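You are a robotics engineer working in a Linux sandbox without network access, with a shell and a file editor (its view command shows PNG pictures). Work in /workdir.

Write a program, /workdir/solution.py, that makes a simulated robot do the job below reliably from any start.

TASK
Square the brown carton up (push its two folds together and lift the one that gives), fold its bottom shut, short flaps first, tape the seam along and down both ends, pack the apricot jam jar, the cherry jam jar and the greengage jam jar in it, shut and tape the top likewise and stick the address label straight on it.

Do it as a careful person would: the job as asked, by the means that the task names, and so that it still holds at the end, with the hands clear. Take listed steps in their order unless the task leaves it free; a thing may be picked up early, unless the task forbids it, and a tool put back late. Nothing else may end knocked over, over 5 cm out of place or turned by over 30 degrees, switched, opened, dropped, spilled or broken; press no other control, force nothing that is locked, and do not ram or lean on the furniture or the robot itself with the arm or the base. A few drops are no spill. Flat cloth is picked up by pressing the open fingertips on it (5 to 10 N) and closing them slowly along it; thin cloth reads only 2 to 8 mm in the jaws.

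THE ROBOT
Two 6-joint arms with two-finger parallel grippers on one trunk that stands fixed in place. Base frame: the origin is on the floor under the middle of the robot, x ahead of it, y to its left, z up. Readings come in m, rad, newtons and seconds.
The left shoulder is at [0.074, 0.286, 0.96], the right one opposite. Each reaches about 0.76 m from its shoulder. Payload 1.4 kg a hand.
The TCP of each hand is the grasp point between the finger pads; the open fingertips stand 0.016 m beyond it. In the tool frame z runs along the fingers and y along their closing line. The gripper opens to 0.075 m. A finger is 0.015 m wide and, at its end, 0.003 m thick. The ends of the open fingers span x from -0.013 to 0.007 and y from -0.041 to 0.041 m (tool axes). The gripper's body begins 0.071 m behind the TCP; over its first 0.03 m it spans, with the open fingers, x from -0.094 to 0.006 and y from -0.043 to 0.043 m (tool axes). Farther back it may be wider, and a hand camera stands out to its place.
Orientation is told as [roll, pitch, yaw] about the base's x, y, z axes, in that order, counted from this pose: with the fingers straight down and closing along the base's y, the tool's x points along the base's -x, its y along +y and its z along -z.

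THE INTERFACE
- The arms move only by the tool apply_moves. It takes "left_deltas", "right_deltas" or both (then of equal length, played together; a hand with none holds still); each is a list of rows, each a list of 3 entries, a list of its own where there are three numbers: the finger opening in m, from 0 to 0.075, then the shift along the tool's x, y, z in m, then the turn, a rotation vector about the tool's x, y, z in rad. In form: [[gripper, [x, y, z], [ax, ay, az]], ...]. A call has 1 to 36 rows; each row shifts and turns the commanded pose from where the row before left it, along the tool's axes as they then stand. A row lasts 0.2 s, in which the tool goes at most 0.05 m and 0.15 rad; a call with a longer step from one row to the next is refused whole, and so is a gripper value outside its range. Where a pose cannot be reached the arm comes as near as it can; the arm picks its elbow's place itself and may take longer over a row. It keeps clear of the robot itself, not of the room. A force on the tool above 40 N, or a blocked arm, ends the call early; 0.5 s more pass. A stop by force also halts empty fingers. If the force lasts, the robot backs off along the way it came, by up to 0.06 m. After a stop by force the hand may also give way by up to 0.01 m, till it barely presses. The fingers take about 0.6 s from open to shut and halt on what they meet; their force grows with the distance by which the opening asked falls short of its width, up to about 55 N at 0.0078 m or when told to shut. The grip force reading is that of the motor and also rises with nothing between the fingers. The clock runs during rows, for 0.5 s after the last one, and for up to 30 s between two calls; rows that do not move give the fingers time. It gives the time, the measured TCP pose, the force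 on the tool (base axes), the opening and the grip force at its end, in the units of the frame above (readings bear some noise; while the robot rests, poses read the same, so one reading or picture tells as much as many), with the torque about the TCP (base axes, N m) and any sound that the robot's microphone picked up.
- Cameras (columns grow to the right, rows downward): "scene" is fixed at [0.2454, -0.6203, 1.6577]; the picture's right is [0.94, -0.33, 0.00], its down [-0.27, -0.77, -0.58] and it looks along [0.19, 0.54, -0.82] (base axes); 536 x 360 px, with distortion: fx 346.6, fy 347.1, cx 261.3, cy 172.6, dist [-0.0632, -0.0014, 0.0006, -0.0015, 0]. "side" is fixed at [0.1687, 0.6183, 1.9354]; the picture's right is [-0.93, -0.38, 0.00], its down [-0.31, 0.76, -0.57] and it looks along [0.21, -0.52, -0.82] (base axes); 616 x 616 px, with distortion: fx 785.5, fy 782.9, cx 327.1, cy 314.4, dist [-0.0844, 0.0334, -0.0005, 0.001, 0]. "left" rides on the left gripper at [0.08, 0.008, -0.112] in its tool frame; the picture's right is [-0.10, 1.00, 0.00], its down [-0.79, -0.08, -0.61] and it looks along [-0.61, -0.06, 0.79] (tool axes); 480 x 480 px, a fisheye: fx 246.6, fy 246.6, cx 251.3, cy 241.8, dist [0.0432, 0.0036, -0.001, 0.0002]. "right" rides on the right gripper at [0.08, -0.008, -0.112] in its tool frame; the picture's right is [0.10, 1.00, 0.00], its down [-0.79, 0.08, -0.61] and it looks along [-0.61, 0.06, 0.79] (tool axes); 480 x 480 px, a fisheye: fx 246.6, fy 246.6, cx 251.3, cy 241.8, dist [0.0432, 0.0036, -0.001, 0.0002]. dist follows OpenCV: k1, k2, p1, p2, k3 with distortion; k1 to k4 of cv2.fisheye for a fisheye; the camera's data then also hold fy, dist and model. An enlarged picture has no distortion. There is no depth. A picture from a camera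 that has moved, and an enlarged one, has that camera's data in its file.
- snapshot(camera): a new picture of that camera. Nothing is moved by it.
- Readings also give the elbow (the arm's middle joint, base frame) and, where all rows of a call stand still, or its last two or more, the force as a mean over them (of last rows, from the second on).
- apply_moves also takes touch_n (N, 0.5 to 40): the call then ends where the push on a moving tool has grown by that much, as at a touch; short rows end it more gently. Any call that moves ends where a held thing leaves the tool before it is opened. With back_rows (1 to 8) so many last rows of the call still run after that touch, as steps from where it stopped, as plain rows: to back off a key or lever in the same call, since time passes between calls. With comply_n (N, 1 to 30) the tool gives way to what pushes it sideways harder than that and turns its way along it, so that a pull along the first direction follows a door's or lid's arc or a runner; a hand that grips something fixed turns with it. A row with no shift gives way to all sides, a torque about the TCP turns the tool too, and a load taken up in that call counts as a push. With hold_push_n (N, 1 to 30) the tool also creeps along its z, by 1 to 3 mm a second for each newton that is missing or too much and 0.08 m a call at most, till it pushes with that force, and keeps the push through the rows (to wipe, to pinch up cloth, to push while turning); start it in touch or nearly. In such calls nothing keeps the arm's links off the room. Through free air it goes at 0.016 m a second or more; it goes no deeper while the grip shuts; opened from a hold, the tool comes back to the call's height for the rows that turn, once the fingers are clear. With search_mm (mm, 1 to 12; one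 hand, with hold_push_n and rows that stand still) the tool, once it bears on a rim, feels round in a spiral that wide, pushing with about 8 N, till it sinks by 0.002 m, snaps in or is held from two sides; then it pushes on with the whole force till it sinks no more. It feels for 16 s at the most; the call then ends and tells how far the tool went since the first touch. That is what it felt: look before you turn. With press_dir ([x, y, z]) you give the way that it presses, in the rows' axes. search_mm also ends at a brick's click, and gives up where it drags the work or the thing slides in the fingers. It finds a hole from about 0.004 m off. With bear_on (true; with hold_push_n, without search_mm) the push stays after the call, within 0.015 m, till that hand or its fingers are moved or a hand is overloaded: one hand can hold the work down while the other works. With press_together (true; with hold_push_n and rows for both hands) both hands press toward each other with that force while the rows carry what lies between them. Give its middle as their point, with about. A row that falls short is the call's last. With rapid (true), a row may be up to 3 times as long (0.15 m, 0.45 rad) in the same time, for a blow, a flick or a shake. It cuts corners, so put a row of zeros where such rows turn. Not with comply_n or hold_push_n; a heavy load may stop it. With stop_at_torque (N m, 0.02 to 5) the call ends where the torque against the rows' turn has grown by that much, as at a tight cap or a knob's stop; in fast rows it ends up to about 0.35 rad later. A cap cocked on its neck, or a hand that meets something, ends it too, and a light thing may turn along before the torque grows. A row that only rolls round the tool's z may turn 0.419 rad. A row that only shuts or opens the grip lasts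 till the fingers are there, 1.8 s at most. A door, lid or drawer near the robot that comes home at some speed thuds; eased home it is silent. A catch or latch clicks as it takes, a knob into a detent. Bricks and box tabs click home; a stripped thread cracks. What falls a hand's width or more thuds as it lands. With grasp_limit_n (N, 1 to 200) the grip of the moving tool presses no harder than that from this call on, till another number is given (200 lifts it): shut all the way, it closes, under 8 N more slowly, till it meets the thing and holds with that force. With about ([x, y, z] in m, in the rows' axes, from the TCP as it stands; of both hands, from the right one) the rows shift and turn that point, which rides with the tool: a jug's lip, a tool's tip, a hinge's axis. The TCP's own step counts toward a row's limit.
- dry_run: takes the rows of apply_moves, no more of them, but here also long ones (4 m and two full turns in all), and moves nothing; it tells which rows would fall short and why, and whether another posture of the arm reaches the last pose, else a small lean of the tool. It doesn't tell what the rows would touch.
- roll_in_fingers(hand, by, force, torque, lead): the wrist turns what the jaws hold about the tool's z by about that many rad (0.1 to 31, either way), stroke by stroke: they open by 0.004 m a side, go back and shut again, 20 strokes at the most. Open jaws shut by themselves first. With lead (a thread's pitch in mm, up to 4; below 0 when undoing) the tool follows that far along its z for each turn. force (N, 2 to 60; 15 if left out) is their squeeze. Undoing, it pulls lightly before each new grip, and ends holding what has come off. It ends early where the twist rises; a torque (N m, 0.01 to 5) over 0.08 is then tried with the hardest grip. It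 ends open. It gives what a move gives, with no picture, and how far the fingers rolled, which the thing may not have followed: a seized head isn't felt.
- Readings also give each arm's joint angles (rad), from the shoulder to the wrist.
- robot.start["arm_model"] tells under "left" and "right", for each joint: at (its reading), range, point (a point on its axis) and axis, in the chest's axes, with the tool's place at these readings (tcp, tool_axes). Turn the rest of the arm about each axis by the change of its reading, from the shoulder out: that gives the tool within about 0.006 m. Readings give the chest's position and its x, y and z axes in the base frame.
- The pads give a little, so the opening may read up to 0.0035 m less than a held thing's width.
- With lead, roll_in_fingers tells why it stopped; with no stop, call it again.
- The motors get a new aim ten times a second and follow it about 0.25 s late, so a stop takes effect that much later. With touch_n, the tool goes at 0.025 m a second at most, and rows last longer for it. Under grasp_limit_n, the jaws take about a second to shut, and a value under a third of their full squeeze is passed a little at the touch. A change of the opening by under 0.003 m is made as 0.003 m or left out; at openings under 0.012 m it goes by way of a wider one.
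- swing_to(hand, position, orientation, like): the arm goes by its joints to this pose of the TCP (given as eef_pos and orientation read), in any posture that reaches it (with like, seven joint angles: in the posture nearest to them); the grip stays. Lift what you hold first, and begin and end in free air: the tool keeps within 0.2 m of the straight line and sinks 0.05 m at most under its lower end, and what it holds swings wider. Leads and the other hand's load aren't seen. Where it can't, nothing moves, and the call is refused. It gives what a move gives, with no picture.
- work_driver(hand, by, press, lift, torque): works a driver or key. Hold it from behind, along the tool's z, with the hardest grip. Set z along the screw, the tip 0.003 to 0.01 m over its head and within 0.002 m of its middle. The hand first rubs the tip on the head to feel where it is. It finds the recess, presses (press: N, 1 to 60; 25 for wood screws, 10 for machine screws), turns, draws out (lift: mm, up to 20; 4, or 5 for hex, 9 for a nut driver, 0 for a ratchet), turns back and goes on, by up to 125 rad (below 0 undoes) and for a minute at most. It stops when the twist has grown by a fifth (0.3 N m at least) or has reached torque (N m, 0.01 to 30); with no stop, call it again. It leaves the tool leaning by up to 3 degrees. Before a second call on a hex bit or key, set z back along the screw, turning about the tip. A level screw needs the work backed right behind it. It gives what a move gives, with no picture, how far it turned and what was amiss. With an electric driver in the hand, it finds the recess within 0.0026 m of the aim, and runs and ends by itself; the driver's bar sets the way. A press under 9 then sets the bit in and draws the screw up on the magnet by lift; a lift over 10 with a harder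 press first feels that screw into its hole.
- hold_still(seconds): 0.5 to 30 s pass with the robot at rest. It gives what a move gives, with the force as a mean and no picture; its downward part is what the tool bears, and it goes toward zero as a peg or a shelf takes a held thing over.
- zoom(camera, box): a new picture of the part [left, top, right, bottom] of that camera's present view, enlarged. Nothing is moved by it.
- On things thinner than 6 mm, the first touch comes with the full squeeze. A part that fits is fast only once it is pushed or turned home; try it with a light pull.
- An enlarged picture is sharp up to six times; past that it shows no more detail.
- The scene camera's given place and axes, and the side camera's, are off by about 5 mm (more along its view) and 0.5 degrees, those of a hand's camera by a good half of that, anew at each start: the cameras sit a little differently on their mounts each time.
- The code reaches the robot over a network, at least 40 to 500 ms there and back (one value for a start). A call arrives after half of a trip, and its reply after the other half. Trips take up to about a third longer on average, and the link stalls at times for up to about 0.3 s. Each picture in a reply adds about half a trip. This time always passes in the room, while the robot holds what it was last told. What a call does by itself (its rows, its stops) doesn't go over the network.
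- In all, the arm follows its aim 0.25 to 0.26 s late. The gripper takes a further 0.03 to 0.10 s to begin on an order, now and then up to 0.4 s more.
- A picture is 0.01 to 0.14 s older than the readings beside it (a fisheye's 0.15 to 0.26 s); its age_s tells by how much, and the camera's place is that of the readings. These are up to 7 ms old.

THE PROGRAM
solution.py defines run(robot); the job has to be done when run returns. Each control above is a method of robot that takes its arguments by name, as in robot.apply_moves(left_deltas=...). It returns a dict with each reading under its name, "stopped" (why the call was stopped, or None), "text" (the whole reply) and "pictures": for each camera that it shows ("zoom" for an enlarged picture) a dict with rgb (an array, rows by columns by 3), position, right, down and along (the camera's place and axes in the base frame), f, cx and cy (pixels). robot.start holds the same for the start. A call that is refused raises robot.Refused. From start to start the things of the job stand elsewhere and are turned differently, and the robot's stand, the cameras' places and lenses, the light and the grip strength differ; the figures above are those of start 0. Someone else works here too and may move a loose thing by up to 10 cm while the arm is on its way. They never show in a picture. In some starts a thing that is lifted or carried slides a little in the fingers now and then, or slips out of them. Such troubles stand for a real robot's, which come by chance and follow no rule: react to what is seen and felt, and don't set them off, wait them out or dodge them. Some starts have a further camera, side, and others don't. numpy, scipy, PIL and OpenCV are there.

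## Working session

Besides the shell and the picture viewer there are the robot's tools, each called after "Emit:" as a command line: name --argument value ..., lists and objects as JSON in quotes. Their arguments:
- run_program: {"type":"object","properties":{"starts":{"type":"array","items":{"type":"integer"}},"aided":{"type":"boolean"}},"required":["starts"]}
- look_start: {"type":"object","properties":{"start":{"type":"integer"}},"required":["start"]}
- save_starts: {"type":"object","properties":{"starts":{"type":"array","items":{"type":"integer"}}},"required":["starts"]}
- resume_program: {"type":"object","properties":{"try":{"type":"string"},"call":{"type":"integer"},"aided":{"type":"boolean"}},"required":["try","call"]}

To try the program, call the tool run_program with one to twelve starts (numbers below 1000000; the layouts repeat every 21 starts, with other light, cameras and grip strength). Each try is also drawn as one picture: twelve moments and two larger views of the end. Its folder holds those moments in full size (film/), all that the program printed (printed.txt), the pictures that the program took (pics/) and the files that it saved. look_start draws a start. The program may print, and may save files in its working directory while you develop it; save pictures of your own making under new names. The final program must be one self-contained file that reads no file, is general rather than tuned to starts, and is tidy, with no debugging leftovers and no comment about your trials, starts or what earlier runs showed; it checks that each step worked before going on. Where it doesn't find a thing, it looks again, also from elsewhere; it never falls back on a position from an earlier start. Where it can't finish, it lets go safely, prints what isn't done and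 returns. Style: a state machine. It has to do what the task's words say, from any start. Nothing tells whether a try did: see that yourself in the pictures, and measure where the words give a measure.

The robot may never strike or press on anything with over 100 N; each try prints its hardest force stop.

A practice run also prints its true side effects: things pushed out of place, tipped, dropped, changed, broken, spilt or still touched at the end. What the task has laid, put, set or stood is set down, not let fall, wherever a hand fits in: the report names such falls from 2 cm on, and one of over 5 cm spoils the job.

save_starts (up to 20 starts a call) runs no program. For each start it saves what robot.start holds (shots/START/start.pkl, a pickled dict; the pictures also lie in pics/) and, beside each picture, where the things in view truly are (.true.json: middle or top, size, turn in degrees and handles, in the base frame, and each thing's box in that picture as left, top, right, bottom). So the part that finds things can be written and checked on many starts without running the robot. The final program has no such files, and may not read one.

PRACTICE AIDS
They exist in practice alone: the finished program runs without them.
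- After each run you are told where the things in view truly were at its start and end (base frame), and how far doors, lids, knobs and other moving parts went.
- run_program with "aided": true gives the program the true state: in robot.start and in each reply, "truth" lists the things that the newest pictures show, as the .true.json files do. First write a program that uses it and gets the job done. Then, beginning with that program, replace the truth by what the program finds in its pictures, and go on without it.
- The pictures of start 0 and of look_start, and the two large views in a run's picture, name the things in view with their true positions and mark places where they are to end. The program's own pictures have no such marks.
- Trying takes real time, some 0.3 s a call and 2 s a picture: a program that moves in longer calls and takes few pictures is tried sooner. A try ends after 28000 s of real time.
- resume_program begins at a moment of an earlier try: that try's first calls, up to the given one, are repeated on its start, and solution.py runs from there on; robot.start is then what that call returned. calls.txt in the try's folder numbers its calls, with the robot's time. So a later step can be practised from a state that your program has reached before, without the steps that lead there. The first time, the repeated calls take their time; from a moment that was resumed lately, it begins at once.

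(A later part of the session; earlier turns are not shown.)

```bash
cd /workdir; cat dev/job2.py
```

```text
    def crease(self):
        """The right hand pinches a short flap that still stands and bends it in, so that it takes a set;
        by it, the hand also draws the carton to its spot."""
        box, spot = self.box, self.spot.but(seam=self.box.seam)
        standing = [number for number in (0, 1) if box.angles[number] < 16]
        if not standing:
            return 'fold_short'
        self.attempt('crease the short flaps of the ' + self.end, 6)
        number, angles = standing[0], list(box.angles)
        squared = box.but(skew=0)
        if norm(box.centre - spot.centre) < .015 and abs(box.yaw - spot.yaw) < .08:
            spot = squared

        def nip(at, angle, grip=0, back=0., weight=0.):
            hinge, up, _ = at.flap(SIDES[number], angle)
            R = frame(at.across * math.sin(lean) - up * math.cos(lean), x=-at.across)
            return Aim(hinge + at.across * (lean * .06 - .022) + up * .055 - R[:, 2] * back, R, grip, -Z * weight, TIP)

        for lean in np.arange(.4, .9, .05):
            if all(margin('right', aim.tcp, aim.R) > .06 for aim in (nip(box, angles[number], back=.05), nip(squared, 51), nip(spot, 30, back=.05))):
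                break
        print('lean', lean)  #D
        ready = nip(box, angles[number], .045, .05)
        self.move(right=[leaning('right', ready.but(box.way(0, -.02, .025)), box.e).but(by_joints=True), ready], speed=.22)
        self.settle('right')
        self.move(right=nip(box, angles[number], .045), speed=.08)
        self.move(right=nip(box, angles[number]), rest=3)
        self.show('shut', 'right'); self.angles()  #D
        if holds(self.right, CARD_WIDTHS):
            self.move(right=[nip(box, 8, weight=3), nip(box.but(skew=box.skew / 2), 28, weight=3), nip(squared, 51, weight=3)], speed=.08, rest=4)
            self.show('52', 'right'); self.angles()  #D
            if spot is not squared:
                self.move(right=[nip(squared, 44), nip(spot, 44, weight=-.5)], speed=.06)
                self.settle('right')
            box, angles[number] = spot, SET_ANGLE * holds(self.right, CARD_WIDTHS)
            self.move(right=nip(box, 30), speed=.1)
            self.show('30', 'right'); self.angles()  #D
        self.move(right=self.right.aim.but(grip=.03), rest=1)
        clear = self.right.aim.but(self.right.aim.R[:, 2] * -.04)
        self.move(right=[clear, leaning('right', clear.but(box.way(0, -.02, .025)), box.e)], speed=.12)
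        self.refind(box.but(angles=angles), skew=.12)
        return 'crease'

    def refind(self, box, **options):
        """Finds the carton anew with the right hand's camera and the fixed ones."""
        self.box = self.close_in(BOX, box, ('right', *self.fixed), lambda box: dict(right=peering('right', box)), **options)

    def fold_short(self):
        """Each hand pushes one short flap in; the right one's open fingers end up holding both."""
        self.attempt('fold the short flaps of the ' + self.end, 6)
        box = self.box

        def near(angle, force=0., gap=.002):
            hinge, up, out = box.flap(NEAR, angle)
            R = frame(rotv(-box.w * np.interp(angle, [30, 90], [.7, 1.1])) @ -Z, x=-box.w)
            return Aim(hinge - box.across * .036 + up * .05 + out * gap, R, 0, -out * force, TIP)

        def far(angle, force=0., gap=.002, higher=0.):
            hinge, up, out = box.flap(FAR, angle)
            place = hinge - box.w * .003 + up * (self.hold_at + higher) + out * gap
            return Aim(place, rotv(box.e * lean) @ frame(-Z, x=-box.w), .075, -out * force, pad(.075, -1) + X * .005)

        def lift_off():
            self.move(left=[near(45), near(20, gap=.02), near(20, gap=.02).but(box.way(-.03, .01, .05))],
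                      right=[self.right.aim.but(force=NONE), leaning('right', far(20, gap=.02).but(box.way(0, -.01, .05)), box.e)], speed=.12)

        a, b = (min(angle, SET_ANGLE) for angle in box.angles[:2])
        for lean in np.arange(.3, 1., .025):
            if all(margin('right', aim.tcp, aim.R) > .08 for aim in (far(b, gap=.03), far(60), far(96))):
                break
        left, right = near(a, gap=.016), far(b, gap=.03)
        self.move(left=[leaning('left', left.but(box.way(-.04, .01, .06)), -box.w).but(by_joints=True), left],
                  right=[leaning('right', right.but(box.way(0, -.01, .05)), box.e).but(by_joints=True), right], speed=.22)
        higher = 0.
        for number in range(3):
            self.move(right=far(b, gap=.014, higher=higher), speed=.08)
            self.settle(*HANDS[number > 0:])
            self.move(left=[near(a, .4), near(a + 8, 1.6)][number > 0:], right=[far(b, .4, higher=higher), far(b + 8, 1.6, higher=higher)], speed=.06)
            self.show('touch'); self.angles()  #D
            error = self.right.miss() @ box.flap(FAR, b + 8)[1] + higher
            print('up error %.4f lean %.2f' % (error, lean))  #D
            if abs(error) < .004 or number == 2:
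                break
            self.move(right=far(b, gap=.028, higher=higher), speed=.1)
            higher = np.clip(higher - error, -.012, .012)
        box = box.but(skew=0)
        for one, other in (55, 50), (75, 56), (94, 64), (96, 80):
            self.move(left=near(one, 2.8), right=far(other, 2.8, higher=higher / 2), speed=.07)
            self.show(f'{one}'); self.angles()  #D
            if other == 50 and box.angles[1] <= SET_ANGLE and self.right.miss() @ box.flap(FAR, other)[2] < -.007:
                lift_off()
                self.hold_at = max(self.hold_at - .004, .058)
                self.refind(box.but(angles=(SET_ANGLE, SET_ANGLE, *box.angles[2:])), skew=.1)
                return 'fold_short'
        shift = -box.e * np.clip((self.right.at(self.right.aim.point) - far(80).p) @ box.e, -.01, .01)
        self.move(right=far(96, 3).but(shift), speed=.07)
        self.show('in'); self.angles()  #D
        away = self.left.aim.but(force=NONE)
        self.move(left=[away.but(box.way(-.015, 0, .015)), away.but(box.way(-.06, 0, .06))], right=self.right.aim.but(force=-Z * 5.5), speed=.1)
        self.show('held'); self.angles()  #D
        self.box = box.but(angles=(95, 95, *box.angles[2:]))
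        return 'fold_left'

    def deepest(self, side):
        """How far the left hand can turn a long flap in and keep clear of the other one."""
        return 72 if self.end == 'bottom' else 60 if side == LEFT else 70

    def corner(self, side, angle, grip=0, back=0., weight=0.):
        """The left hand at the near corner of a long flap that stands at that angle."""
        def at(angle, lean, back):
            hinge, up, _ = self.box.flap(side, angle)
            R = frame(self.box.e * math.sin(lean) - up * math.cos(lean), x=-up)
            return Aim(hinge - self.box.e * (.077 if side == LEFT else .083) + up * .044 - R[:, 2] * back, R, grip, -Z * weight, TIP)

        def poses(lean):
            return [('left', at(0, lean, .055)), ('left', at(self.deepest(side) + 1, lean, 0)), ('left', at(44, lean, .05))]

        return at(angle, first_in_reach(np.arange(1.3, .84, -.05), poses, .06), back)

    def face_long(self, side, plays):
        """Brings the left hand before a long flap and looks at the carton."""
        self.move(left=self.corner(side, 0, .045, .055), speed=.15, rest=1)
        self.box = self.find(BOX, self.box.but(skew=0), 'left', *self.fixed, plays=plays)

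    def pinch_long(self, side):
        """Pinches the long flap and turns it half way in; tells whether it has it."""
        angle = self.box.angles[SIDES.index(side)]
        self.move(left=self.corner(side, angle, .045, .045), speed=.15)
        self.settle('left')
        self.move(left=self.corner(side, angle, .045), speed=.08)
        self.move(left=self.corner(side, angle), rest=3)
        self.show('shut', 'left'); self.angles()  #D
        if holds(self.left, CARD_WIDTHS):
            self.move(left=[self.corner(side, max(turn, angle), weight=4) for turn in (5, 20, 36)], speed=.08)
            self.show('36', 'left'); self.angles()  #D
            if holds(self.left, CARD_WIDTHS):
                return True
            self.move(left=self.corner(side, 10), speed=.08)
        self.move(left=self.left.aim.but(grip=.03), rest=1)
        self.move(left=self.corner(side, 5, .03, .055), speed=.1)
        return False

    def pressing(self, t, h, force=NONE):
        """The right hand, open, over the middle of the carton."""
        return leaning('right', Aim(self.box.at(.01, t, h), frame(-Z, x=-self.box.w), .075, force, TIP + X * .008), self.box.e, .3)

    def fold_left(self):
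        """The left hand turns the left long flap in over the short ones; the right hand leaves those and presses it flat."""
        self.face_long(LEFT, (51, 51, 21, 21))
        near, far = self.box.angles[:2]
        if min(near, far) < 62 or not self.pinch_long(LEFT):
            self.hold_at = np.clip(self.hold_at + .003 * (near < 85) - .004 * (far < 85), .058, .073)
            self.move(right=[self.right.aim.but(force=NONE).but(Z * .03), self.pressing(-.02, .09)], speed=.1,
                      left=self.left.aim.but(self.box.way(-.02, .03, .05)))
            self.refind(self.box.but(angles=(48, 48, *self.box.angles[2:])), skew=.1)
            return 'fold_short'
        angle = self.deepest(LEFT)
        t, h, out = WIDE - .049 * math.sin(rad(angle)), .003 + .049 * math.cos(rad(angle)), self.box.flap(LEFT, angle)[2]
        self.move(right=[self.pressing(-.012, .02), self.pressing(-.02, .06)], speed=.12)
        self.move(left=[self.corner(LEFT, turn, weight=4) for turn in (50, angle)], speed=.08)
        self.show('72', 'left'); self.angles()  #D
        self.move(right=[self.pressing(t - .014, h + .034), self.pressing(t, h, -out * 2), self.pressing(t, h, -out * 6)],
                  left=self.corner(LEFT, angle, weight=1), speed=.08)
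        self.show('on it', 'right'); self.angles()  #D
        self.move(left=self.corner(LEFT, angle, .012), rest=1)
        self.move(left=self.corner(LEFT, angle, .012, .05), speed=.1)
        self.move(left=self.corner(LEFT, 30, .03, .07).but(Z * .02), right=self.pressing(.03, 0, -Z * 9), speed=.1, rest=20)
        self.show('flat', 'right'); self.angles()  #D
        self.move(right=[self.pressing(.03, .02, -Z * 3), self.pressing(.03, .045), self.pressing(.01, .1)], speed=.1)
        self.move(right=peering('right', self.box), speed=.25)
        self.angles('let go')  #D
        self.box = self.box.but(angles=(88, 88, 50, self.box.angles[3]))
        return 'crease_long'

    def crease_long(self):
        """The left hand turns the steeper long flap in until it takes a set."""
        self.attempt('fold the long flaps of the ' + self.end, 6)
        angles = list(self.box.angles)
        number = 2 if angles[2] < angles[3] else 3
        side = SIDES[number]
        self.face_long(side, (0, 0, 21, 21))
        if not self.pinch_long(side):
            return 'crease_long'
        self.move(left=[self.corner(side, angle, weight=4) for angle in (50, self.deepest(side))], speed=.08, rest=20)
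        self.show('72', 'left'); self.angles()  #D
        self.move(left=[self.corner(side, 54, weight=2), self.corner(side, 42)], speed=.1)
        self.move(left=self.corner(side, 42, .016), rest=1)
        self.move(left=[self.corner(side, 42, .016, .05), self.corner(side, 42, .016, .055).but(self.box.way(0, .03, .07))], speed=.12)
        self.angles('let go')  #D
        angles[number] = 40
        self.box = self.box.but(angles=angles)
        return 'aim_gun' if self.right.load else 'fetch_gun'

    def grasp(self, grip):
        """The right hand goes in and shuts, and notes where it has met a thing."""
        self.move(right=grip.but(grip.R[:, 2] * -.04), speed=.1)
        self.move(right=grip, speed=.07)
        self.settle('right', tries=1, within=.004)
        self.move(right=grip.but(grip=0), rest=5)
        self.show('shut', 'right')  #D
        if holds(self.right, (.01, .06)):
            self.taken_at = self.taken_at or grip.but(grip=0)

    def lift(self, grip, widths, load):
        """Lifts what the right hand has grasped, if it is of that width; tells whether it has it."""
        if holds(self.right, widths):
            self.right.load = load
        else:
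            self.move(right=grip, rest=2)
        self.move(right=[raised(grip.but(grip=None), z) for z in (.04, .11, .19)], speed=.13)
        return self.carries(widths)

    def carries(self, widths):
        if not holds(self.right, widths):
            self.right.load = None
        return self.right.load is not None

    def put_back(self):
        """Sets what the right hand carries down where it was first taken from."""
        grip, self.taken_at = self.taken_at, None
        self.move(right=[raised(grip, .19).but(by_joints=True), raised(grip, .11), raised(grip, .03)], speed=.2)
        self.move(right=grip.but(Z * .004), speed=.05)
        self.right.load = None
        self.move(right=grip, speed=.05)
        self.show('laid', 'right')  #D
        opening = min(self.right.width + .028, .075)
        self.move(right=grip.but(grip=opening), rest=2)
        self.move(right=[aim.but(grip=opening) for aim in (grip.but(grip.R[:, 2] * -.04), raised(grip, .11))], speed=.12)

    def fetch_gun(self):
        """Picks the tape gun up by its handle; one that lies too far off to settle in the jaws is first swung nearer."""
        self.attempt('pick up the tape gun for the ' + self.end, 5)

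        def handle(gun):
            aim = Aim(vec(*gun.centre[:2], TABLE + .025), frame(-Z, x=rz(gun.yaw) @ X), .06)
            return leaning('right', aim, aim.R[:, 0])

        self.gun = self.close_in(GUN, self.gun, ('right',),
                                 lambda gun: dict(right=[raised(handle(gun), .19).but(by_joints=True), raised(handle(gun), .09)]))
        grip = handle(self.gun)
        self.grasp(grip)
        if self.right.width > GUN_WIDTHS[1]:
            grip = grip.but(point=ROLLER).but(R=rz(.16) @ grip.R).but(point=NONE)
            self.move(right=grip.but(grip=0), speed=.06, rest=1)
            self.gun = Pose(vec(*self.right.p[:2], TABLE), self.gun.yaw + .16)
            self.show('swung', 'right')  #D
        return 'aim_gun' if self.lift(grip, GUN_WIDTHS, GUN_LOAD) else 'fetch_gun'

    def roller(self, box, s, h, lean, force=NONE):
        """The right hand with the gun's roller over the seam's line and its handle leaning that many degrees ahead."""
        R = rz(box.yaw + math.pi / 2) @ rx(-rad(lean)) @ np.column_stack([-Z, Y, X])
        return Aim(box.at(s, self.aside, h + self.rise), R, 0, force, ROLLER)

    def gun_apart(self, box):
        """The gun out of the left hand's way and view."""
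        return self.roller(box, .16, .07, 0).but(-box.w * .08, by_joints=True)

    def aim_gun(self):
        """Brings the gun to the far end and sees from the near one how far its roller is off the seam's line."""
        attempt = self.attempt('tape the ' + self.end, 6)
        self.aside, self.rise, self.trim = 0., 0., NONE

        def ready(box):
            return dict(left=[straddle(box, .075, .1).but(box.way(-.03, .01, 0), by_joints=True), straddle(box, .075, .075)],
                        right=[self.roller(box, .15, .08, -10).but(-box.w * .04, by_joints=True), self.roller(box, .14, .06, -10)])

        box = self.box = self.close_in(BOX, self.box.but(skew=0), ('left',), ready, plays=(0, 0, 45, 45))
        if min(box.angles[2:]) < 29 and attempt < 2:
            self.move(left=straddle(box, .075, .1).but(box.e * -.05), right=self.gun_apart(box))
            return 'crease_long'
        for h in .06, .085:
            self.move(right=self.roller(box, .14, h, -10))
            score, offset = locate_tape(self.picture('left'), self.right.at(ROLLER) + Z * .01, box.w, Z, .04)
            print('roller %.2f %.3f' % (score, offset), self.roller_error())  #D
            if score > .2:
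                self.aside = -offset
                break
        return 'shut_flaps' if self.carries(GUN_WIDTHS) else 'fetch_gun'

    def shut_flaps(self):
        """The left hand presses both long flaps down, meeting them both at once; if they jam, the folding begins anew."""
        box = self.box
        left, right = (rad(min(angle, 80)) for angle in box.angles[2:])
        middle = box.w * np.clip(.038 * math.sin(right - left) / math.sin(right + left), -.012, .012)
        self.move(left=straddle(box, .075, .065).but(middle), speed=.15)
        self.settle('left')
        self.move(left=[straddle(box, .075, h, down).but(middle) for h, down in ((.034, 1), (.025, 6), (.014, 14), (0, 20))], speed=.05)
        self.held = straddle(box, .054, 0, 20).but(middle / 2)
        self.move(left=self.held, rest=2)
        self.show('hold', 'left'); self.angles()  #D
        if self.left.miss()[2] < .018:
            self.box = box.but(angles=SHUT)
            return 'feel_top'
        self.move(left=[straddle(box, .075, .04), straddle(box, .075, .1).but(box.way(-.03, .03, 0))], right=self.gun_apart(box), speed=.12)
        self.put_back()
        self.refind(box.but(angles=(48, 48, 20, 20)), plays=(0, 0, 45, 45))
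        return 'fold_short'

    def rolled_to(self):
        """Where the roller is, in the carton's axes."""
        return self.box.Q.T @ (self.right.at(ROLLER) - self.box.at(0, 0, self.rise))

    def feel_top(self):
        """Sets the roller down beside the seam, where no tape comes off, to feel how high the carton's top is."""
        def beside(s, h, down=0):
            return self.roller(self.box, s, h, 0, -Z * down).but(self.box.w * -.036)

        self.move(right=[beside(.1, .055), beside(.08, .04)], speed=.12)
        self.move(right=[beside(.08, .012, 1), beside(.08, .008, 5)], speed=.05, rest=1)
        print('level', np.round(self.rolled_to() * 1e3), 'true', self.true_roller(), self.heard[7:])  #D
        self.rise = np.clip(self.rolled_to()[2] - RADIUS + .002, -.02, .02)
        self.move(right=[beside(.08, .04), self.roller(self.box, .125, .04, -5)], speed=.12)
        return 'tape_far_end'

    def roll(self, s, h, lean, push, down):
        """Takes the roller there, pushing it toward the near end and down; tells whether it got near."""
        box = self.box
        aim, free = self.roller(box, s, h, lean, -box.e * push - Z * down), vec(down > 5 or push == 0, 1, down < 2)
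        stopped = self.move(right=aim.but(box.Q @ (self.trim * free)), left=self.held.but(force=self.held.force + box.e * push * .7), speed=.05)
        miss = box.Q.T @ (self.right.at(ROLLER) - aim.p)
        self.trim = np.clip(self.trim - .6 * miss * free, -.02, .02)
        self.sounds.append(self.heard)
        print(f'roll {s:.3f} {h:.3f} {lean} {push} {down} at', np.round(self.rolled_to() * 1e3), 'true', self.true_roller(), 'F', np.round(box.Q.T @ self.right.force), self.heard[7:])  #D
        return not stopped and norm(miss) < .036

    def lay(self, back, *steps):
        """Rolls through these steps. Until the tape is heard to come off the roll, it goes back and tries a little to either side.
        Tells whether it was heard."""
        line = self.aside
        for number, shift in enumerate((0, .009, -.009, .018, -.018, 0)):
            self.aside, self.sounds = line + shift, []
            if not all(self.roll(*step) for step in [back] * 2 * (number > 0) + list(steps)):
                return False
            if ''.join(self.sounds).endswith('rip'):
                return True
        return False

    def tape_far_end(self):
        """Runs the gun up the far end, lifts it round the edge and starts along the seam; again if the tape tears at the edge."""
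        again = self.attempt('tape round the far edge of the ' + self.end, 12) < 2
        self.move(right=[self.roller(self.box, .14, h, -10) for h in (.03, -.046)], speed=.12)
        self.roll(.132, -.046, -10, 0, 0)
        self.roll(.121, -.044, -10, 1, 0)
        if not self.lay((.121, -.044, -10, 1, 0), (.117, -.043, -10, 6, 0), (.117, -.026, -10, 7, 0), (.117, -.011, -10, 6, 0)):
            return 'back_off'
        wall = self.rolled_to()[0]
        self.roll(wall + .004, -.006, -10, 1, 0)
        self.trim = self.trim * [0, 1, 1]
        self.roll(wall + .002, .018, -5, 0, 0)
        above = wall - .017, .018, 0, 0, 0
        for _ in range(3):
            self.roll(*above)
            if abs(self.rolled_to()[0] - above[0]) < .004:
                break
        if not self.lay(above, (above[0], RADIUS, 0, 0, 9), (.068, RADIUS, 0, 1.2, 9)):
            return 'back_off'
        if again and 'snap' in ''.join(self.sounds):
            self.roll(.075, .03, 0, 0, 0)
            return 'tape_far_end'
        return 'tape_seam'

    def tape_seam(self):
        """Runs the gun along the seam; half way, the left hand makes room and holds the carton from the side."""
        box = self.box
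        if not self.lay((.07, RADIUS, 0, 0, 2), (.048, RADIUS, 0, 1.2, 9), (.027, RADIUS, 0, 1.2, 9)):
            return 'back_off'
        lifted = self.held.but(box.way(-.03, 0, .03), force=NONE)
        self.move(left=[self.held.but(force=-Z * 3), lifted, lifted.but(box.way(0, .07, .01), R=rotv(-box.e * .5) @ lifted.R),
                        steady(box, .07, .035), steady(box, .055, .015)], speed=.15)
        self.held = steady(box, .055, 0, 14)
        self.move(left=[steady(box, .055, 0, 3), self.held], speed=.06)
        self.show('steady', 'left'); self.angles()  #D
        if not (self.lay((.03, RADIUS, 0, 0, 2), (-.015, RADIUS, 16, 1.2, 9)) and self.lay((-.012, RADIUS, 16, 0, 2), (-.05, RADIUS, 36, 1.2, 9))):
            return 'back_off'
        return 'tape_near_end'

    def tape_near_end(self):
        """Runs the gun over the near edge and down that end, and tips it until its blade cuts; again if the tape tears at the edge."""
        again = self.attempt('tape round the near edge of the ' + self.end, 12) < 2
        if not self.lay((-.05, RADIUS, 36, 0, 2), (-.072, RADIUS, 54, 1.2, 9), (-.09, RADIUS, 54, 1.2, 7)):
            return 'back_off'
        self.done(f'fold the {self.end} shut')
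        level = self.rolled_to()[2]
        for step in range(9):
            self.roll(-.098 - .006 * step, level + .003 - .001 * step, 54, 1.2, 6)
            s, _, h = self.rolled_to()
            if h < level - .018:
                break
        else:
            return 'back_off'
        edge, wall = level - .01, s + .008
        h = min(h, edge - .014)
        self.lay((s, h, 54, -1, 0), (wall - .003, h, 54, -4, 0), (wall, h - .003, 54, -6, 0), (wall, edge - .032, 54, -6, 0), (wall, edge - .046, 54, -6, 0))
        torn = 'snap' in ''.join(self.sounds[-4:-2])
        for lean in 42, 32, 22:
            self.roll(wall, edge - .046, lean, -2, 0)
            if 'snap' in self.heard:
                break
        box = self.box
        clear = [self.roller(box, wall - .018, -.04, 30).but(box.w * -.02), self.roller(box, wall - .023, .035, 30).but(box.w * -.05)]
        if torn and again:
            self.move(right=[*clear, self.roller(box, -.05, .04, 36)], speed=.12)
            self.roll(-.05, .018, 36, 0, 0)
            self.roll(-.05, RADIUS, 36, 0, 9)
            return 'tape_near_end'
        self.move(right=[*clear, self.roller(box, -.09, .06, 10).but(box.w * -.07)],
                  left=[steady(box, .055, 0, 8), steady(box, .055, 0, 3), steady(box, .08, .05)], speed=.12)
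        print('left the carton', self.heard)  #D
        return 'check_tape'

    def back_off(self):
        """Takes both hands off the carton when the gun has left its track."""
        box, (s, _, h) = self.box, self.rolled_to()
        clear = self.right.aim.but(force=NONE, point=ROLLER).but(p=box.at(s + .02 * np.sign(s) * (h < 0), self.aside, h + self.rise + .01))
        self.move(right=[clear, clear.but(Z * (.075 - h))], speed=.08)
        self.move(left=[self.held.but(force=-Z * 3), self.held.but(Z * .06, force=NONE)], speed=.08)
        self.move(left=self.left.aim.but(box.way(-.02, .03, .02)), right=self.roller(box, .15, .085, -10))
        self.box = box.but(angles=(88, 88, 52, 52))
        return 'aim_gun'

    def check_tape(self):
        """Looks whether the tape has come along the seam to the near edge and down that end."""
        def apart(box):
            return dict(left=facing('left', box.at(-.1, 0, .14), box.centre, .6), right=self.gun_apart(box))

        box = self.box = self.close_in(BOX, self.box, ('left',), apart)
        picture = self.picture('left')
        strips = (box.at(-.075, 0, .002), box.w, box.e, .05), (box.at(-LONG - .002, 0, -.028), box.w, Z, .016)
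        print('tape', [np.round(locate_tape(picture, *strip), 3).tolist() for strip in strips])  #D
        if not self.carries(GUN_WIDTHS):
            return 'fetch_gun'
        if min(locate_tape(picture, *strip)[0] for strip in strips) < .08:
            return 'aim_gun'
        self.done('tape the ' + self.end)
        return 'return_gun'

    def return_gun(self):
        """Lays the gun down where it was."""
        self.put_back()
        self.gun = self.find(GUN, self.gun, 'right')
        return 'tip_over' if self.end == 'bottom' else 'fetch_label'
```

```bash
cd /workdir; cat dev/job3.py dev/shapes.py dev/job0.py
```

```text
    def on_its_end(self, box):
        """Finds the carton, and tells whether it stands on its end rather than like that box."""
        pictures, tipped = self.peer(self.spot, *HANDS), Box(self.spot.at(.02, 0), self.spot.yaw, SEAM_ON_END)
        on_end = TIPPED.locate(pictures, tipped, .1)[0] > BOX.locate(pictures, box, .1)[0]
        self.box = self.search(*((TIPPED, tipped) if on_end else (BOX, box)), 'right', pictures)
        return on_end

    def tip_over(self):
        """Takes the carton's near corners between both hands' pads and stands it on its far end, at its spot."""
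        if self.attempt('stand the carton on its end', 5) == 0:
            self.box = self.search(BOX, self.box.but(angles=SHUT), 'right', self.peer(self.box, *HANDS))
        box, goal = self.box, self.spot

        def clasp(at, s, z, lean, force, gap=0.):
            aims = {}
            for hand, side in ('left', 1), ('right', -1):
                R = frame(rotv(-at.e * side * .92) @ -Z, x=-at.e)
                aim = Aim(at.centre + at.way(s, side * (WIDE + gap), z), R, .075, -at.w * side * force, pad(.075, -np.sign(R[2, 1])))
                aims[hand] = leaning(hand, aim, -at.w, lean)
            return aims

        if box.seam == SEAM_ON_END:
            (s, z, lean), lifting = (.055, .178, .1), [(box, .04, .215, .1), (box, .02, .245, .1)]
        else:
            (s, z, lean), lifting = (-.075, .14, .5), [(box, -.05, .19, .4), (goal, -.02, .225, .25)]
        self.move(**{hand: aim.but(by_joints=True) for hand, aim in clasp(box, s - .005, z + .08, lean, 0, .035).items()}, speed=.25)
        self.in_step(clasp(box, s, z, lean, 0, .018))
        self.settle(*HANDS)
        self.in_step(clasp(box, s, z, lean, 1, -.002), clasp(box, s, z, lean, 9, -.002), speed=.05)
        self.show('squeezed')  #D
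        for at, s, z, lean in *lifting, (goal, 0, .245, .1), (goal, .035, .215, .05), (goal, .075, .175, 0):
            self.in_step(clasp(at, s, z, lean, 9, -.002), speed=.07)
            self.show(f'z {z}'); self.angles()  #D
        self.in_step(clasp(goal, .075, .175, 0, 0), clasp(goal, .075, .18, 0, 0, .02), clasp(goal, .04, .26, .3, 0, .04),
                     clasp(goal, 0, .3, .5, 0, .05), speed=.08)
        return 'turn_over' if self.on_its_end(goal.but(angles=SHUT)) else 'tip_over'

    def turn_over(self):
        """Takes the carton, which stands on its end, by a long flap and sets it down on its bottom."""
        box, goal = self.box, self.spot.but(centre=self.spot.at(.008, 0))
        if norm((box.centre - goal.centre)[:2]) > .045 or abs(box.yaw - goal.yaw) > .27:
            return 'tip_over'
        self.attempt('set the carton on its bottom', 4)

        def pinch(at, s, z, lean, grip=0):
            return Aim(at.centre + at.way(s, -WIDE, z), frame(rotv(-at.w * lean) @ -Z, x=-at.e), grip, point=TIP)

        def hold(s, z):
            return leaning('left', pinch(goal, s, z, 0), -goal.w, .1)

        def flap(grip):
            return first_in_reach([pinch(box, -.055, .125, lean, grip) for lean in (1.45, 1.38, 1.3, 1.22)], lambda aim: [('left', aim)], .06)

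        self.park('right')
        self.move(left=[pinch(box, -.135, .25, .9, .045).but(by_joints=True), pinch(box, -.11, .14, 1.3, .045)], speed=.22)
        self.settle('left')
        self.move(left=flap(.045), speed=.08)
        self.move(left=flap(0), rest=3)
        self.show('shut', 'left'); self.angles()  #D
        if holds(self.left, CARD_WIDTHS):
            self.move(left=[pinch(box, -.055, .17, 1.3), pinch(goal, -.04, .205, .8), hold(-.03, .205), hold(-.025, .17)], speed=.1)
            self.show('edge', 'left'); self.angles()  #D
            self.move(left=hold(-.025, .17), rest=2, options=dict(grasp_limit_n=4))
            for s, z in (0, .157), (.02, .136):
                self.move(left=hold(s, z).but(force=-Z * 2), speed=.06)
                self.show(f'z {z}', 'left'); self.angles()  #D
            down = self.left.aim.but(force=NONE, grip=.025)
            self.move(left=down, rest=1, options=dict(grasp_limit_n=200))
            self.move(left=[leaning('left', down.but(goal.way(-.03 * k, 0, .07 * k)), -goal.w) for k in (1, 1.8)], speed=.12)
        else:
            self.move(left=flap(.045), rest=1)
            self.move(left=[pinch(box, -.11, .14, 1.3, .045), pinch(box, -.135, .25, .9, .045)], speed=.12)
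        if self.on_its_end(Box(goal.centre, goal.yaw, SEAM_ON_BOTTOM)):
            return 'turn_over'
        self.end = 'top'
        self.park('left')
        return 'pack'

    def pack(self):
        """Sets the next jar into the carton; the hand's wide side goes toward the carton's middle."""
        task = f'pack the {JAR_NAMES[self.packed]} jam jar'
        self.attempt(task, 4)
        s, turn, tilt = ((.067, 0, .5), (.003, 0, .02), (-.064, math.pi, .3))[self.packed]

        def holding(place, yaw):
            return Aim(place, rz(yaw) @ rx(math.pi) @ ry(tilt), .075, point=TIP)

        def grip_at(jar):
            grips = [holding(jar.centre - Z * .018, yaw) for yaw in (*np.arange(1.6, 3.2, .1), *np.arange(1.5, .6, -.1))]
            return first_in_reach(grips, lambda aim: [('right', aim), ('right', aim.but(Z * .05))], .15)

        def inside(box, s, z, grip=0):
            aim = leaning('right', holding(box.centre + box.way(s, 0, z), box.yaw + turn).but(grip=grip), box.e)
            return aim.but(box.w * (aim.R[:, 2] @ box.w) * np.clip(.174 - z, 0, .1) * .7)

        jar = self.jars[self.packed] = self.close_in(
            JAR, self.jars[self.packed], ('right',),
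            lambda jar: dict(right=raised(grip_at(jar), .17).but(by_joints=True)),
            lambda jar: dict(right=grip_at(jar).but(Z * .05)))
        self.grasp(grip_at(jar))
        if not self.lift(grip_at(jar), JAR_WIDTHS, JAR_LOAD):
            return 'pack'
        box = self.box = self.close_in(BOX, self.box, ('right',), lambda box: dict(right=inside(box, s * .5, .245).but(by_joints=True)))
        if not self.carries(JAR_WIDTHS):
            return 'pack'
        self.move(right=[inside(box, s * .5, .19), inside(box, s * .7, .14), inside(box, s, .1), inside(box, s, .075)], speed=.08)
        self.show('in', 'right'); self.angles()  #D
        self.move(right=inside(box, s, .052), speed=.04)
        self.right.load = self.taken_at = None
        self.move(right=inside(box, s, .05), speed=.04)
        self.show('down', 'right'); self.jar_log()  #D
        self.move(right=inside(box, s, .052, .064), rest=2)
        self.move(right=[inside(box, s * share, z, .064) for share, z in ((1, .085), (.7, .14), (.5, .21))], speed=.1)
        self.jar_log()  #D
        if JAR.locate(self.look('right'), Jar(box.centre + box.way(s, 0, JAR_TOP - TABLE - .004), jar.hue), .04)[0] > .2:
            self.done(task)
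        self.packed += 1
        if self.packed < len(self.jars):
            return 'pack'
        self.refind(box)
        return 'crease'

    def fetch_label(self):
        """Pinches the label where it stands out over the feeder and lifts it off."""
        self.attempt('pick up the label', 4)
        self.park('right')
        goal = Pose(self.box.at(0, .028, .006), self.box.yaw)

        def poses(option):
            return [('left', aim) for aim in (pinching(self.label, *option), pinching(self.label, *option, back=.04), pinching(goal, option[0], .55))]

        slant, tilt = first_in_reach([(slant, tilt) for tilt in (.55, .7, .85, 1.) for slant in (-.3, -.5, -.7, .3)], poses, .12)
        print('slant', slant, tilt)  #D
        label = self.label = self.close_in(
            LABEL, self.label, ('left',),
            lambda label: dict(left=pinching(label, slant, tilt + .1, .075, .01).but(Z * .1, by_joints=True)),
            lambda label: dict(left=[pinching(label, slant, tilt, .04, .04).but(Z * z) for z in (.03, 0)]))
        self.move(left=pinching(label, slant, tilt, .04, .035), speed=.1)
        self.move(left=pinching(label, slant, tilt, .04), speed=.06)
        self.move(left=pinching(label, slant, tilt), rest=4)
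        self.show('shut', 'left')  #D
        self.move(left=[pinching(label, slant, tilt, back=.015).but(Z * .02), pinching(label, slant, tilt).but(vec(-.01, 0, .14))], speed=.1)
        self.slant = slant
        return 'fetch_label' if LABEL.locate(self.look('left'), label, CLOSE)[0] > LABEL.sure else 'stick'

    def stick(self):
        """Lays the label on the carton from its free end; the right hand pins it and then dabs it down."""
        self.refind(self.box.but(angles=SHUT))
        box = self.box

        def laying(s, h, tilt, grip=0, back=0.):
            return pinching(Pose(box.at(s, .028, h), box.yaw), self.slant, tilt, grip, back)

        def dab(s, h, down=0, t=0.):
            return leaning('right', Aim(box.at(s, .028 + t, h), frame(-Z, x=-box.w), 0, -Z * down, TIP), box.e, .55)

        self.move(left=laying(.04, .105, .15).but(by_joints=True), right=dab(.06, .15, t=-.16).but(by_joints=True), speed=.18)
        self.settle('left')
        self.label_log()  #D
        self.move(left=[laying(.03, .05, .2), laying(.015, .025, .4), laying(0, .01, .55)], right=dab(.04, .15, t=-.08), speed=.1)
        self.settle('left')
        self.show('laid', 'left'); self.label_log()  #D
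        self.move(right=[dab(.035, .06), dab(.035, .02)], speed=.12)
        self.settle('right')
        self.move(right=[dab(.035, 0, 2), dab(.035, 0, 8)], speed=.05)
        self.show('pinned')  #D
        self.move(left=laying(0, .014, .55, .014), rest=2)
        self.move(left=[laying(-.03, .014, .55, .014), laying(-.04, .02, .55, .014, .05)], speed=.06)
        self.move(left=laying(-.04, .1, .55, .014, .05).but(box.w * .05), speed=.15)
        self.park('left')
        for s in .05, .018, .002, -.014, -.03, -.046:
            self.move(right=[self.right.aim.but(Z * .018, force=NONE), dab(s, .018)], speed=.1)
            self.move(right=[dab(s, .002, 1), dab(s, 0, 7)], speed=.04)
        self.move(right=[dab(s, .03), dab(0, .1, t=-.08)], speed=.15)
        self.refind(box)
        score, label = LABEL.locate(self.look('right'), Pose(self.box.at(0, .028, .002), self.box.yaw), CLOSE)
        self.label_log()  #D
        if score > .45 and abs(label.yaw - self.box.yaw) < rad(8):
            self.done('stick the label on straight')
        self.park(*HANDS)
        return None

    def let_go(self):
        """Puts down what the hands hold and takes them out of the way."""
        if self.right.load is not None:
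            self.move(right=raised(self.right.aim.but(force=NONE), .04), speed=.1)
            self.put_back()
        for hand, arm in self.arms.items():
            free = arm.aim.but(force=NONE, grip=min(arm.width + .015, .075))
            back = leaning(hand, free.but(free.R[:, 2] * -.04), -Y)
            self.move(speed=.1, **{hand: [free, back, leaning(hand, back.but(Z * np.clip(1. - back.p[2], 0, .1)), -Y)]})
        self.park(*HANDS)


def run(robot):
    job, state = Job(robot), 'survey'
    try:
        while state:
            state = getattr(job, state)()
    except (Trouble, robot.Refused) as trouble:
        print('Stopped:', trouble)
        job.let_go()
    if job.undone:
        print('Not done, or not seen to be done:', '; '.join(job.undone))


TABLE = .74
LONG, WIDE, FLAP = .107, .077, .076
SEAM_ON_FLAPS, SEAM_ON_BOTTOM, SEAM_ON_END = .174, .1, 2 * LONG
SIDES = NEAR, FAR, LEFT, RIGHT = (-1, 0), (1, 0), (0, 1), (0, -1)
UPRIGHT, SHUT = (0, 0, 0, 0), (90, 90, 90, 90)
WORK_YAW = rad(-30)
Pose, Jar = namedtuple('Pose', 'centre yaw'), namedtuple('Jar', 'centre hue')


class Flat:
    """The flat carton: s runs from its left fold to its right one, d from its middle toward the robot."""
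    def __init__(self, centre, yaw):
        self.centre, self.yaw = vec(centre[0], centre[1], TABLE), yaw
        self.Q = rz(yaw)
        self.e, self.n = -self.Q[:, 1], -self.Q[:, 0]

    def at(self, s, d, z=0.):
        return self.centre + self.e * (s - .18) + self.n * d + Z * z


class Box:
    """The standing carton: s runs along the seam away from the robot, t to the left of it, h up from the seam."""
    def __init__(self, centre, yaw, seam, skew=0., angles=UPRIGHT):
        self.centre, self.yaw, self.seam, self.skew = vec(centre[0], centre[1], TABLE), yaw, seam, skew
        self.angles = tuple(angles)
        self.Q = rz(yaw)
        self.e, self.w = self.Q[:, 0], self.Q[:, 1]
        self.across = self.e * skew + self.w * math.sqrt(1 - skew * skew)
        self.pose = vec(centre[0], centre[1], yaw, skew)

    def but(self, **changes):
        return Box(**{**dict(centre=self.centre, yaw=self.yaw, seam=self.seam, skew=self.skew, angles=self.angles), **changes})

    def at(self, s, t, h=0.):
        return self.centre + self.e * s + self.w * t + Z * (self.seam + h)

    def way(self, s, t, h):
        return self.Q @ vec(s, t, h)

    def flap(self, side, angle):
        """The flap on that side, folded in by that many degrees: its hinge, the way up it, and its outward normal."""
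        (s, t), a = side, rad(angle)
        outward = np.cross(self.across, Z) * s + self.w * t
        hinge = self.at(s * LONG, 0, -.006 if s else -.002) + self.across * t * WIDE
        return hinge, Z * math.cos(a) - outward * math.sin(a), outward * math.cos(a) + Z * math.sin(a)


def pad(opening, side):
    """The end of one finger's pad, in the tool's axes."""
    return vec(-.003, side * opening / 2, .016)


def first_in_reach(options, aims_of, least=.08):
    """The first option whose aims keep the joints off their ends, else the one that comes nearest to that."""
    best = None
    for option in options:
        room = min(margin(hand, aim.tcp, aim.R) for hand, aim in aims_of(option))
        if room >= least:
            return option
        if best is None or room > best[0]:
            best = room, option
    return best[1]


def leaning(hand, aim, axis, least=0.):
    """The aim with the tool turned about that axis, by the least angle that brings it well into reach."""
    aims = [aim.but(R=rotv(axis * angle) @ aim.R) for angle in np.arange(least, least + 1, .025)]
    return first_in_reach(aims, lambda option: [(hand, option)])


def facing(hand, place, target, lean):
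    """The open hand at that place, its camera behind it, leaning toward the target."""
    way = unit((target - place) * [1, 1, 0])
    return leaning(hand, Aim(place, frame(-Z, x=-way), .075), np.cross(way, Z), lean).but(by_joints=True)


Kind = namedtuple('Kind', 'name locate sure least')
FLAT = Kind('the flat carton', locate_flat, .29, .18)
BOX = Kind('the carton', locate_box, .27, .19)
TIPPED = Kind('the carton on its end', locate_tipped, .24, .16)
GUN = Kind('the tape gun', locate_gun, .55, .38)
JARS = Kind('the three jars', locate_jars, .4, .36)
JAR = Kind('the next jar', locate_jar, .4, .36)
LABEL = Kind('the label', locate_label, .6, .28)
CLOSE, WIDELY = .025, .12
LOOKOUTS = np.array([[.39, -.9, 2.47, .6, 1.69, -1.41], [-.58, -.35, 2.02, 1.14, .83, -1.63], [-.27, .9, .97, 1.25, .65, -.37],
                     [-.07, .2, 2.4, -.45, .77, 1.29], [.22, -.26, 2.15, .55, 1.36, .4]])


def peering(hand, box):
    """A pose from which that hand's camera has the whole carton in view."""
    if hand == 'left':
        return facing(hand, box.at(-.15, .12, .12), box.centre, .6)
    return facing(hand, box.at(.02, -.12, .125), box.at(.02, 0), .6)


class Seer(Body):
    """The arms together with the cameras."""
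    def __init__(self, robot):
        super().__init__(robot)
        self.fixed = [camera for camera in robot.start['pictures'] if camera not in HANDS]
        self.mounts = {camera: np.zeros(6) for camera in (*self.fixed, *HANDS)}

    def park(self, *hands):
        aims = {hand: Aim(vec(.24, .46 if hand == 'left' else -.46, 1.02), DOWN, by_joints=True) for hand in hands}
        self.move(speed=.3, **aims)
        for hand in hands:
            if self.arms[hand].astray:
                self.swing(hand, aims[hand])

    def picture(self, camera):
        picture = self.call('snapshot', camera=camera)['pictures'][camera]
        picture = {**picture, 'camera': camera, 'q': self.arms[camera].q if camera in HANDS else None,
                   'axes': np.column_stack([picture['right'], picture['down'], picture['along']])}
        picture = corrected(picture, np.zeros(6), self.mounts[camera])
        return with_edges(unblocked(picture, [(arm.p, arm.R, arm.width) for arm in self.arms.values()]))

    def look(self, *cameras):
        return [self.picture(camera) for camera in cameras]

    def calibrate(self):
        """Looks at the table from several postures, to learn how the hands and cameras truly lie; gives the pictures."""
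        self.park(*HANDS)
        pictures = self.look(*self.fixed)
        for postures in LOOKOUTS, (LOOKOUTS[:0:-1] + LOOKOUTS[-2::-1]) / 2:
            for posture in postures:
                self.move(speed=.3, rest=1, **{hand: Aim(*fk(hand, posture)[:2], .075, by_joints=True) for hand in HANDS})
                pictures += self.look(*HANDS)
            zeros, mounts, agreeing = calibration(pictures)
            print('calibration', {k: np.round(zeros[k] * 1e3).tolist() for k in HANDS}, agreeing)  #D
            if min(agreeing[hand] for hand in HANDS) >= 200:
                break
        self.mounts = mounts
        for hand in HANDS:
            self.arms[hand].set_zeros(zeros[hand])
        return [corrected(picture, np.zeros(6), mounts[picture['camera']]) for picture in pictures]

    def find(self, kind, guess, *cameras, **options):
        """Finds a thing where it should be, with these cameras, the first of them a hand's; if it does not show clearly there, searches."""
        pictures = self.look(*cameras)
        score, thing = kind.locate(pictures, guess, CLOSE, **options)
        if score >= kind.sure:
            return thing
        pictures += self.look(*(camera for camera in self.fixed if camera not in cameras))
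        return self.search(kind, guess, cameras[0], pictures, **options)

    def search(self, kind, guess, hand, pictures, reach=WIDELY, **options):
        """Looks for a thing all round the guess: in these pictures, then with that hand from other places."""
        for aside in None, 0, .1:
            if aside is not None:
                pictures = self.overlook(hand, guess.centre, aside)
            score, thing = max((kind.locate(pictures, guess, within, **options) for within in (CLOSE, reach)), key=lambda fit: fit[0])
            if score >= kind.least:
                return thing
        raise Trouble('cannot find ' + kind.name)

    def overlook(self, hand, place, aside):
        """Lifts a hand to look at that place from its own side, and brings it back; gives its picture and the fixed cameras'."""
        back, home = self.arms[hand].aim, unit((BASE[hand] - place) * [1, 1, 0])
        lifted = leaning(hand, back.but(Z * .05), -Y)
        post = vec(place[0], place[1], TABLE + .31) + home * .14 + Y * aside * np.sign(BASE[hand][1])
        self.move(speed=.2, **{hand: [lifted, facing(hand, post, place, .1).but(grip=back.grip, by_joints=True)]})
        pictures = self.look(hand, *self.fixed)
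        self.move(speed=.2, **{hand: [lifted.but(by_joints=True), back]})
        return pictures

    def close_in(self, kind, thing, cameras, *stages, **options):
        """Comes up to a thing and looks after each stage, which gives the hands' ways; begins anew if the thing has been moved."""
        for _ in range(5):
            for stage in stages:
                ways = stage(thing)
                self.move(speed=.25 if stage is stages[0] else .16, **ways)
                if stage is stages[-1]:
                    self.settle(*ways)
                expected, thing = thing, self.find(kind, thing, *cameras, **options)
                if norm((thing.centre - expected.centre)[:2]) > .02:
                    break
            else:
                return thing
        raise Trouble(kind.name + ' does not stay in place')

    def peer(self, box, *hands):
        """Pictures of the carton from these hands, at a distance, and from the fixed cameras."""
        self.move(speed=.3, **{hand: peering(hand, box) for hand in hands})
        return self.look(*hands, *self.fixed)
```

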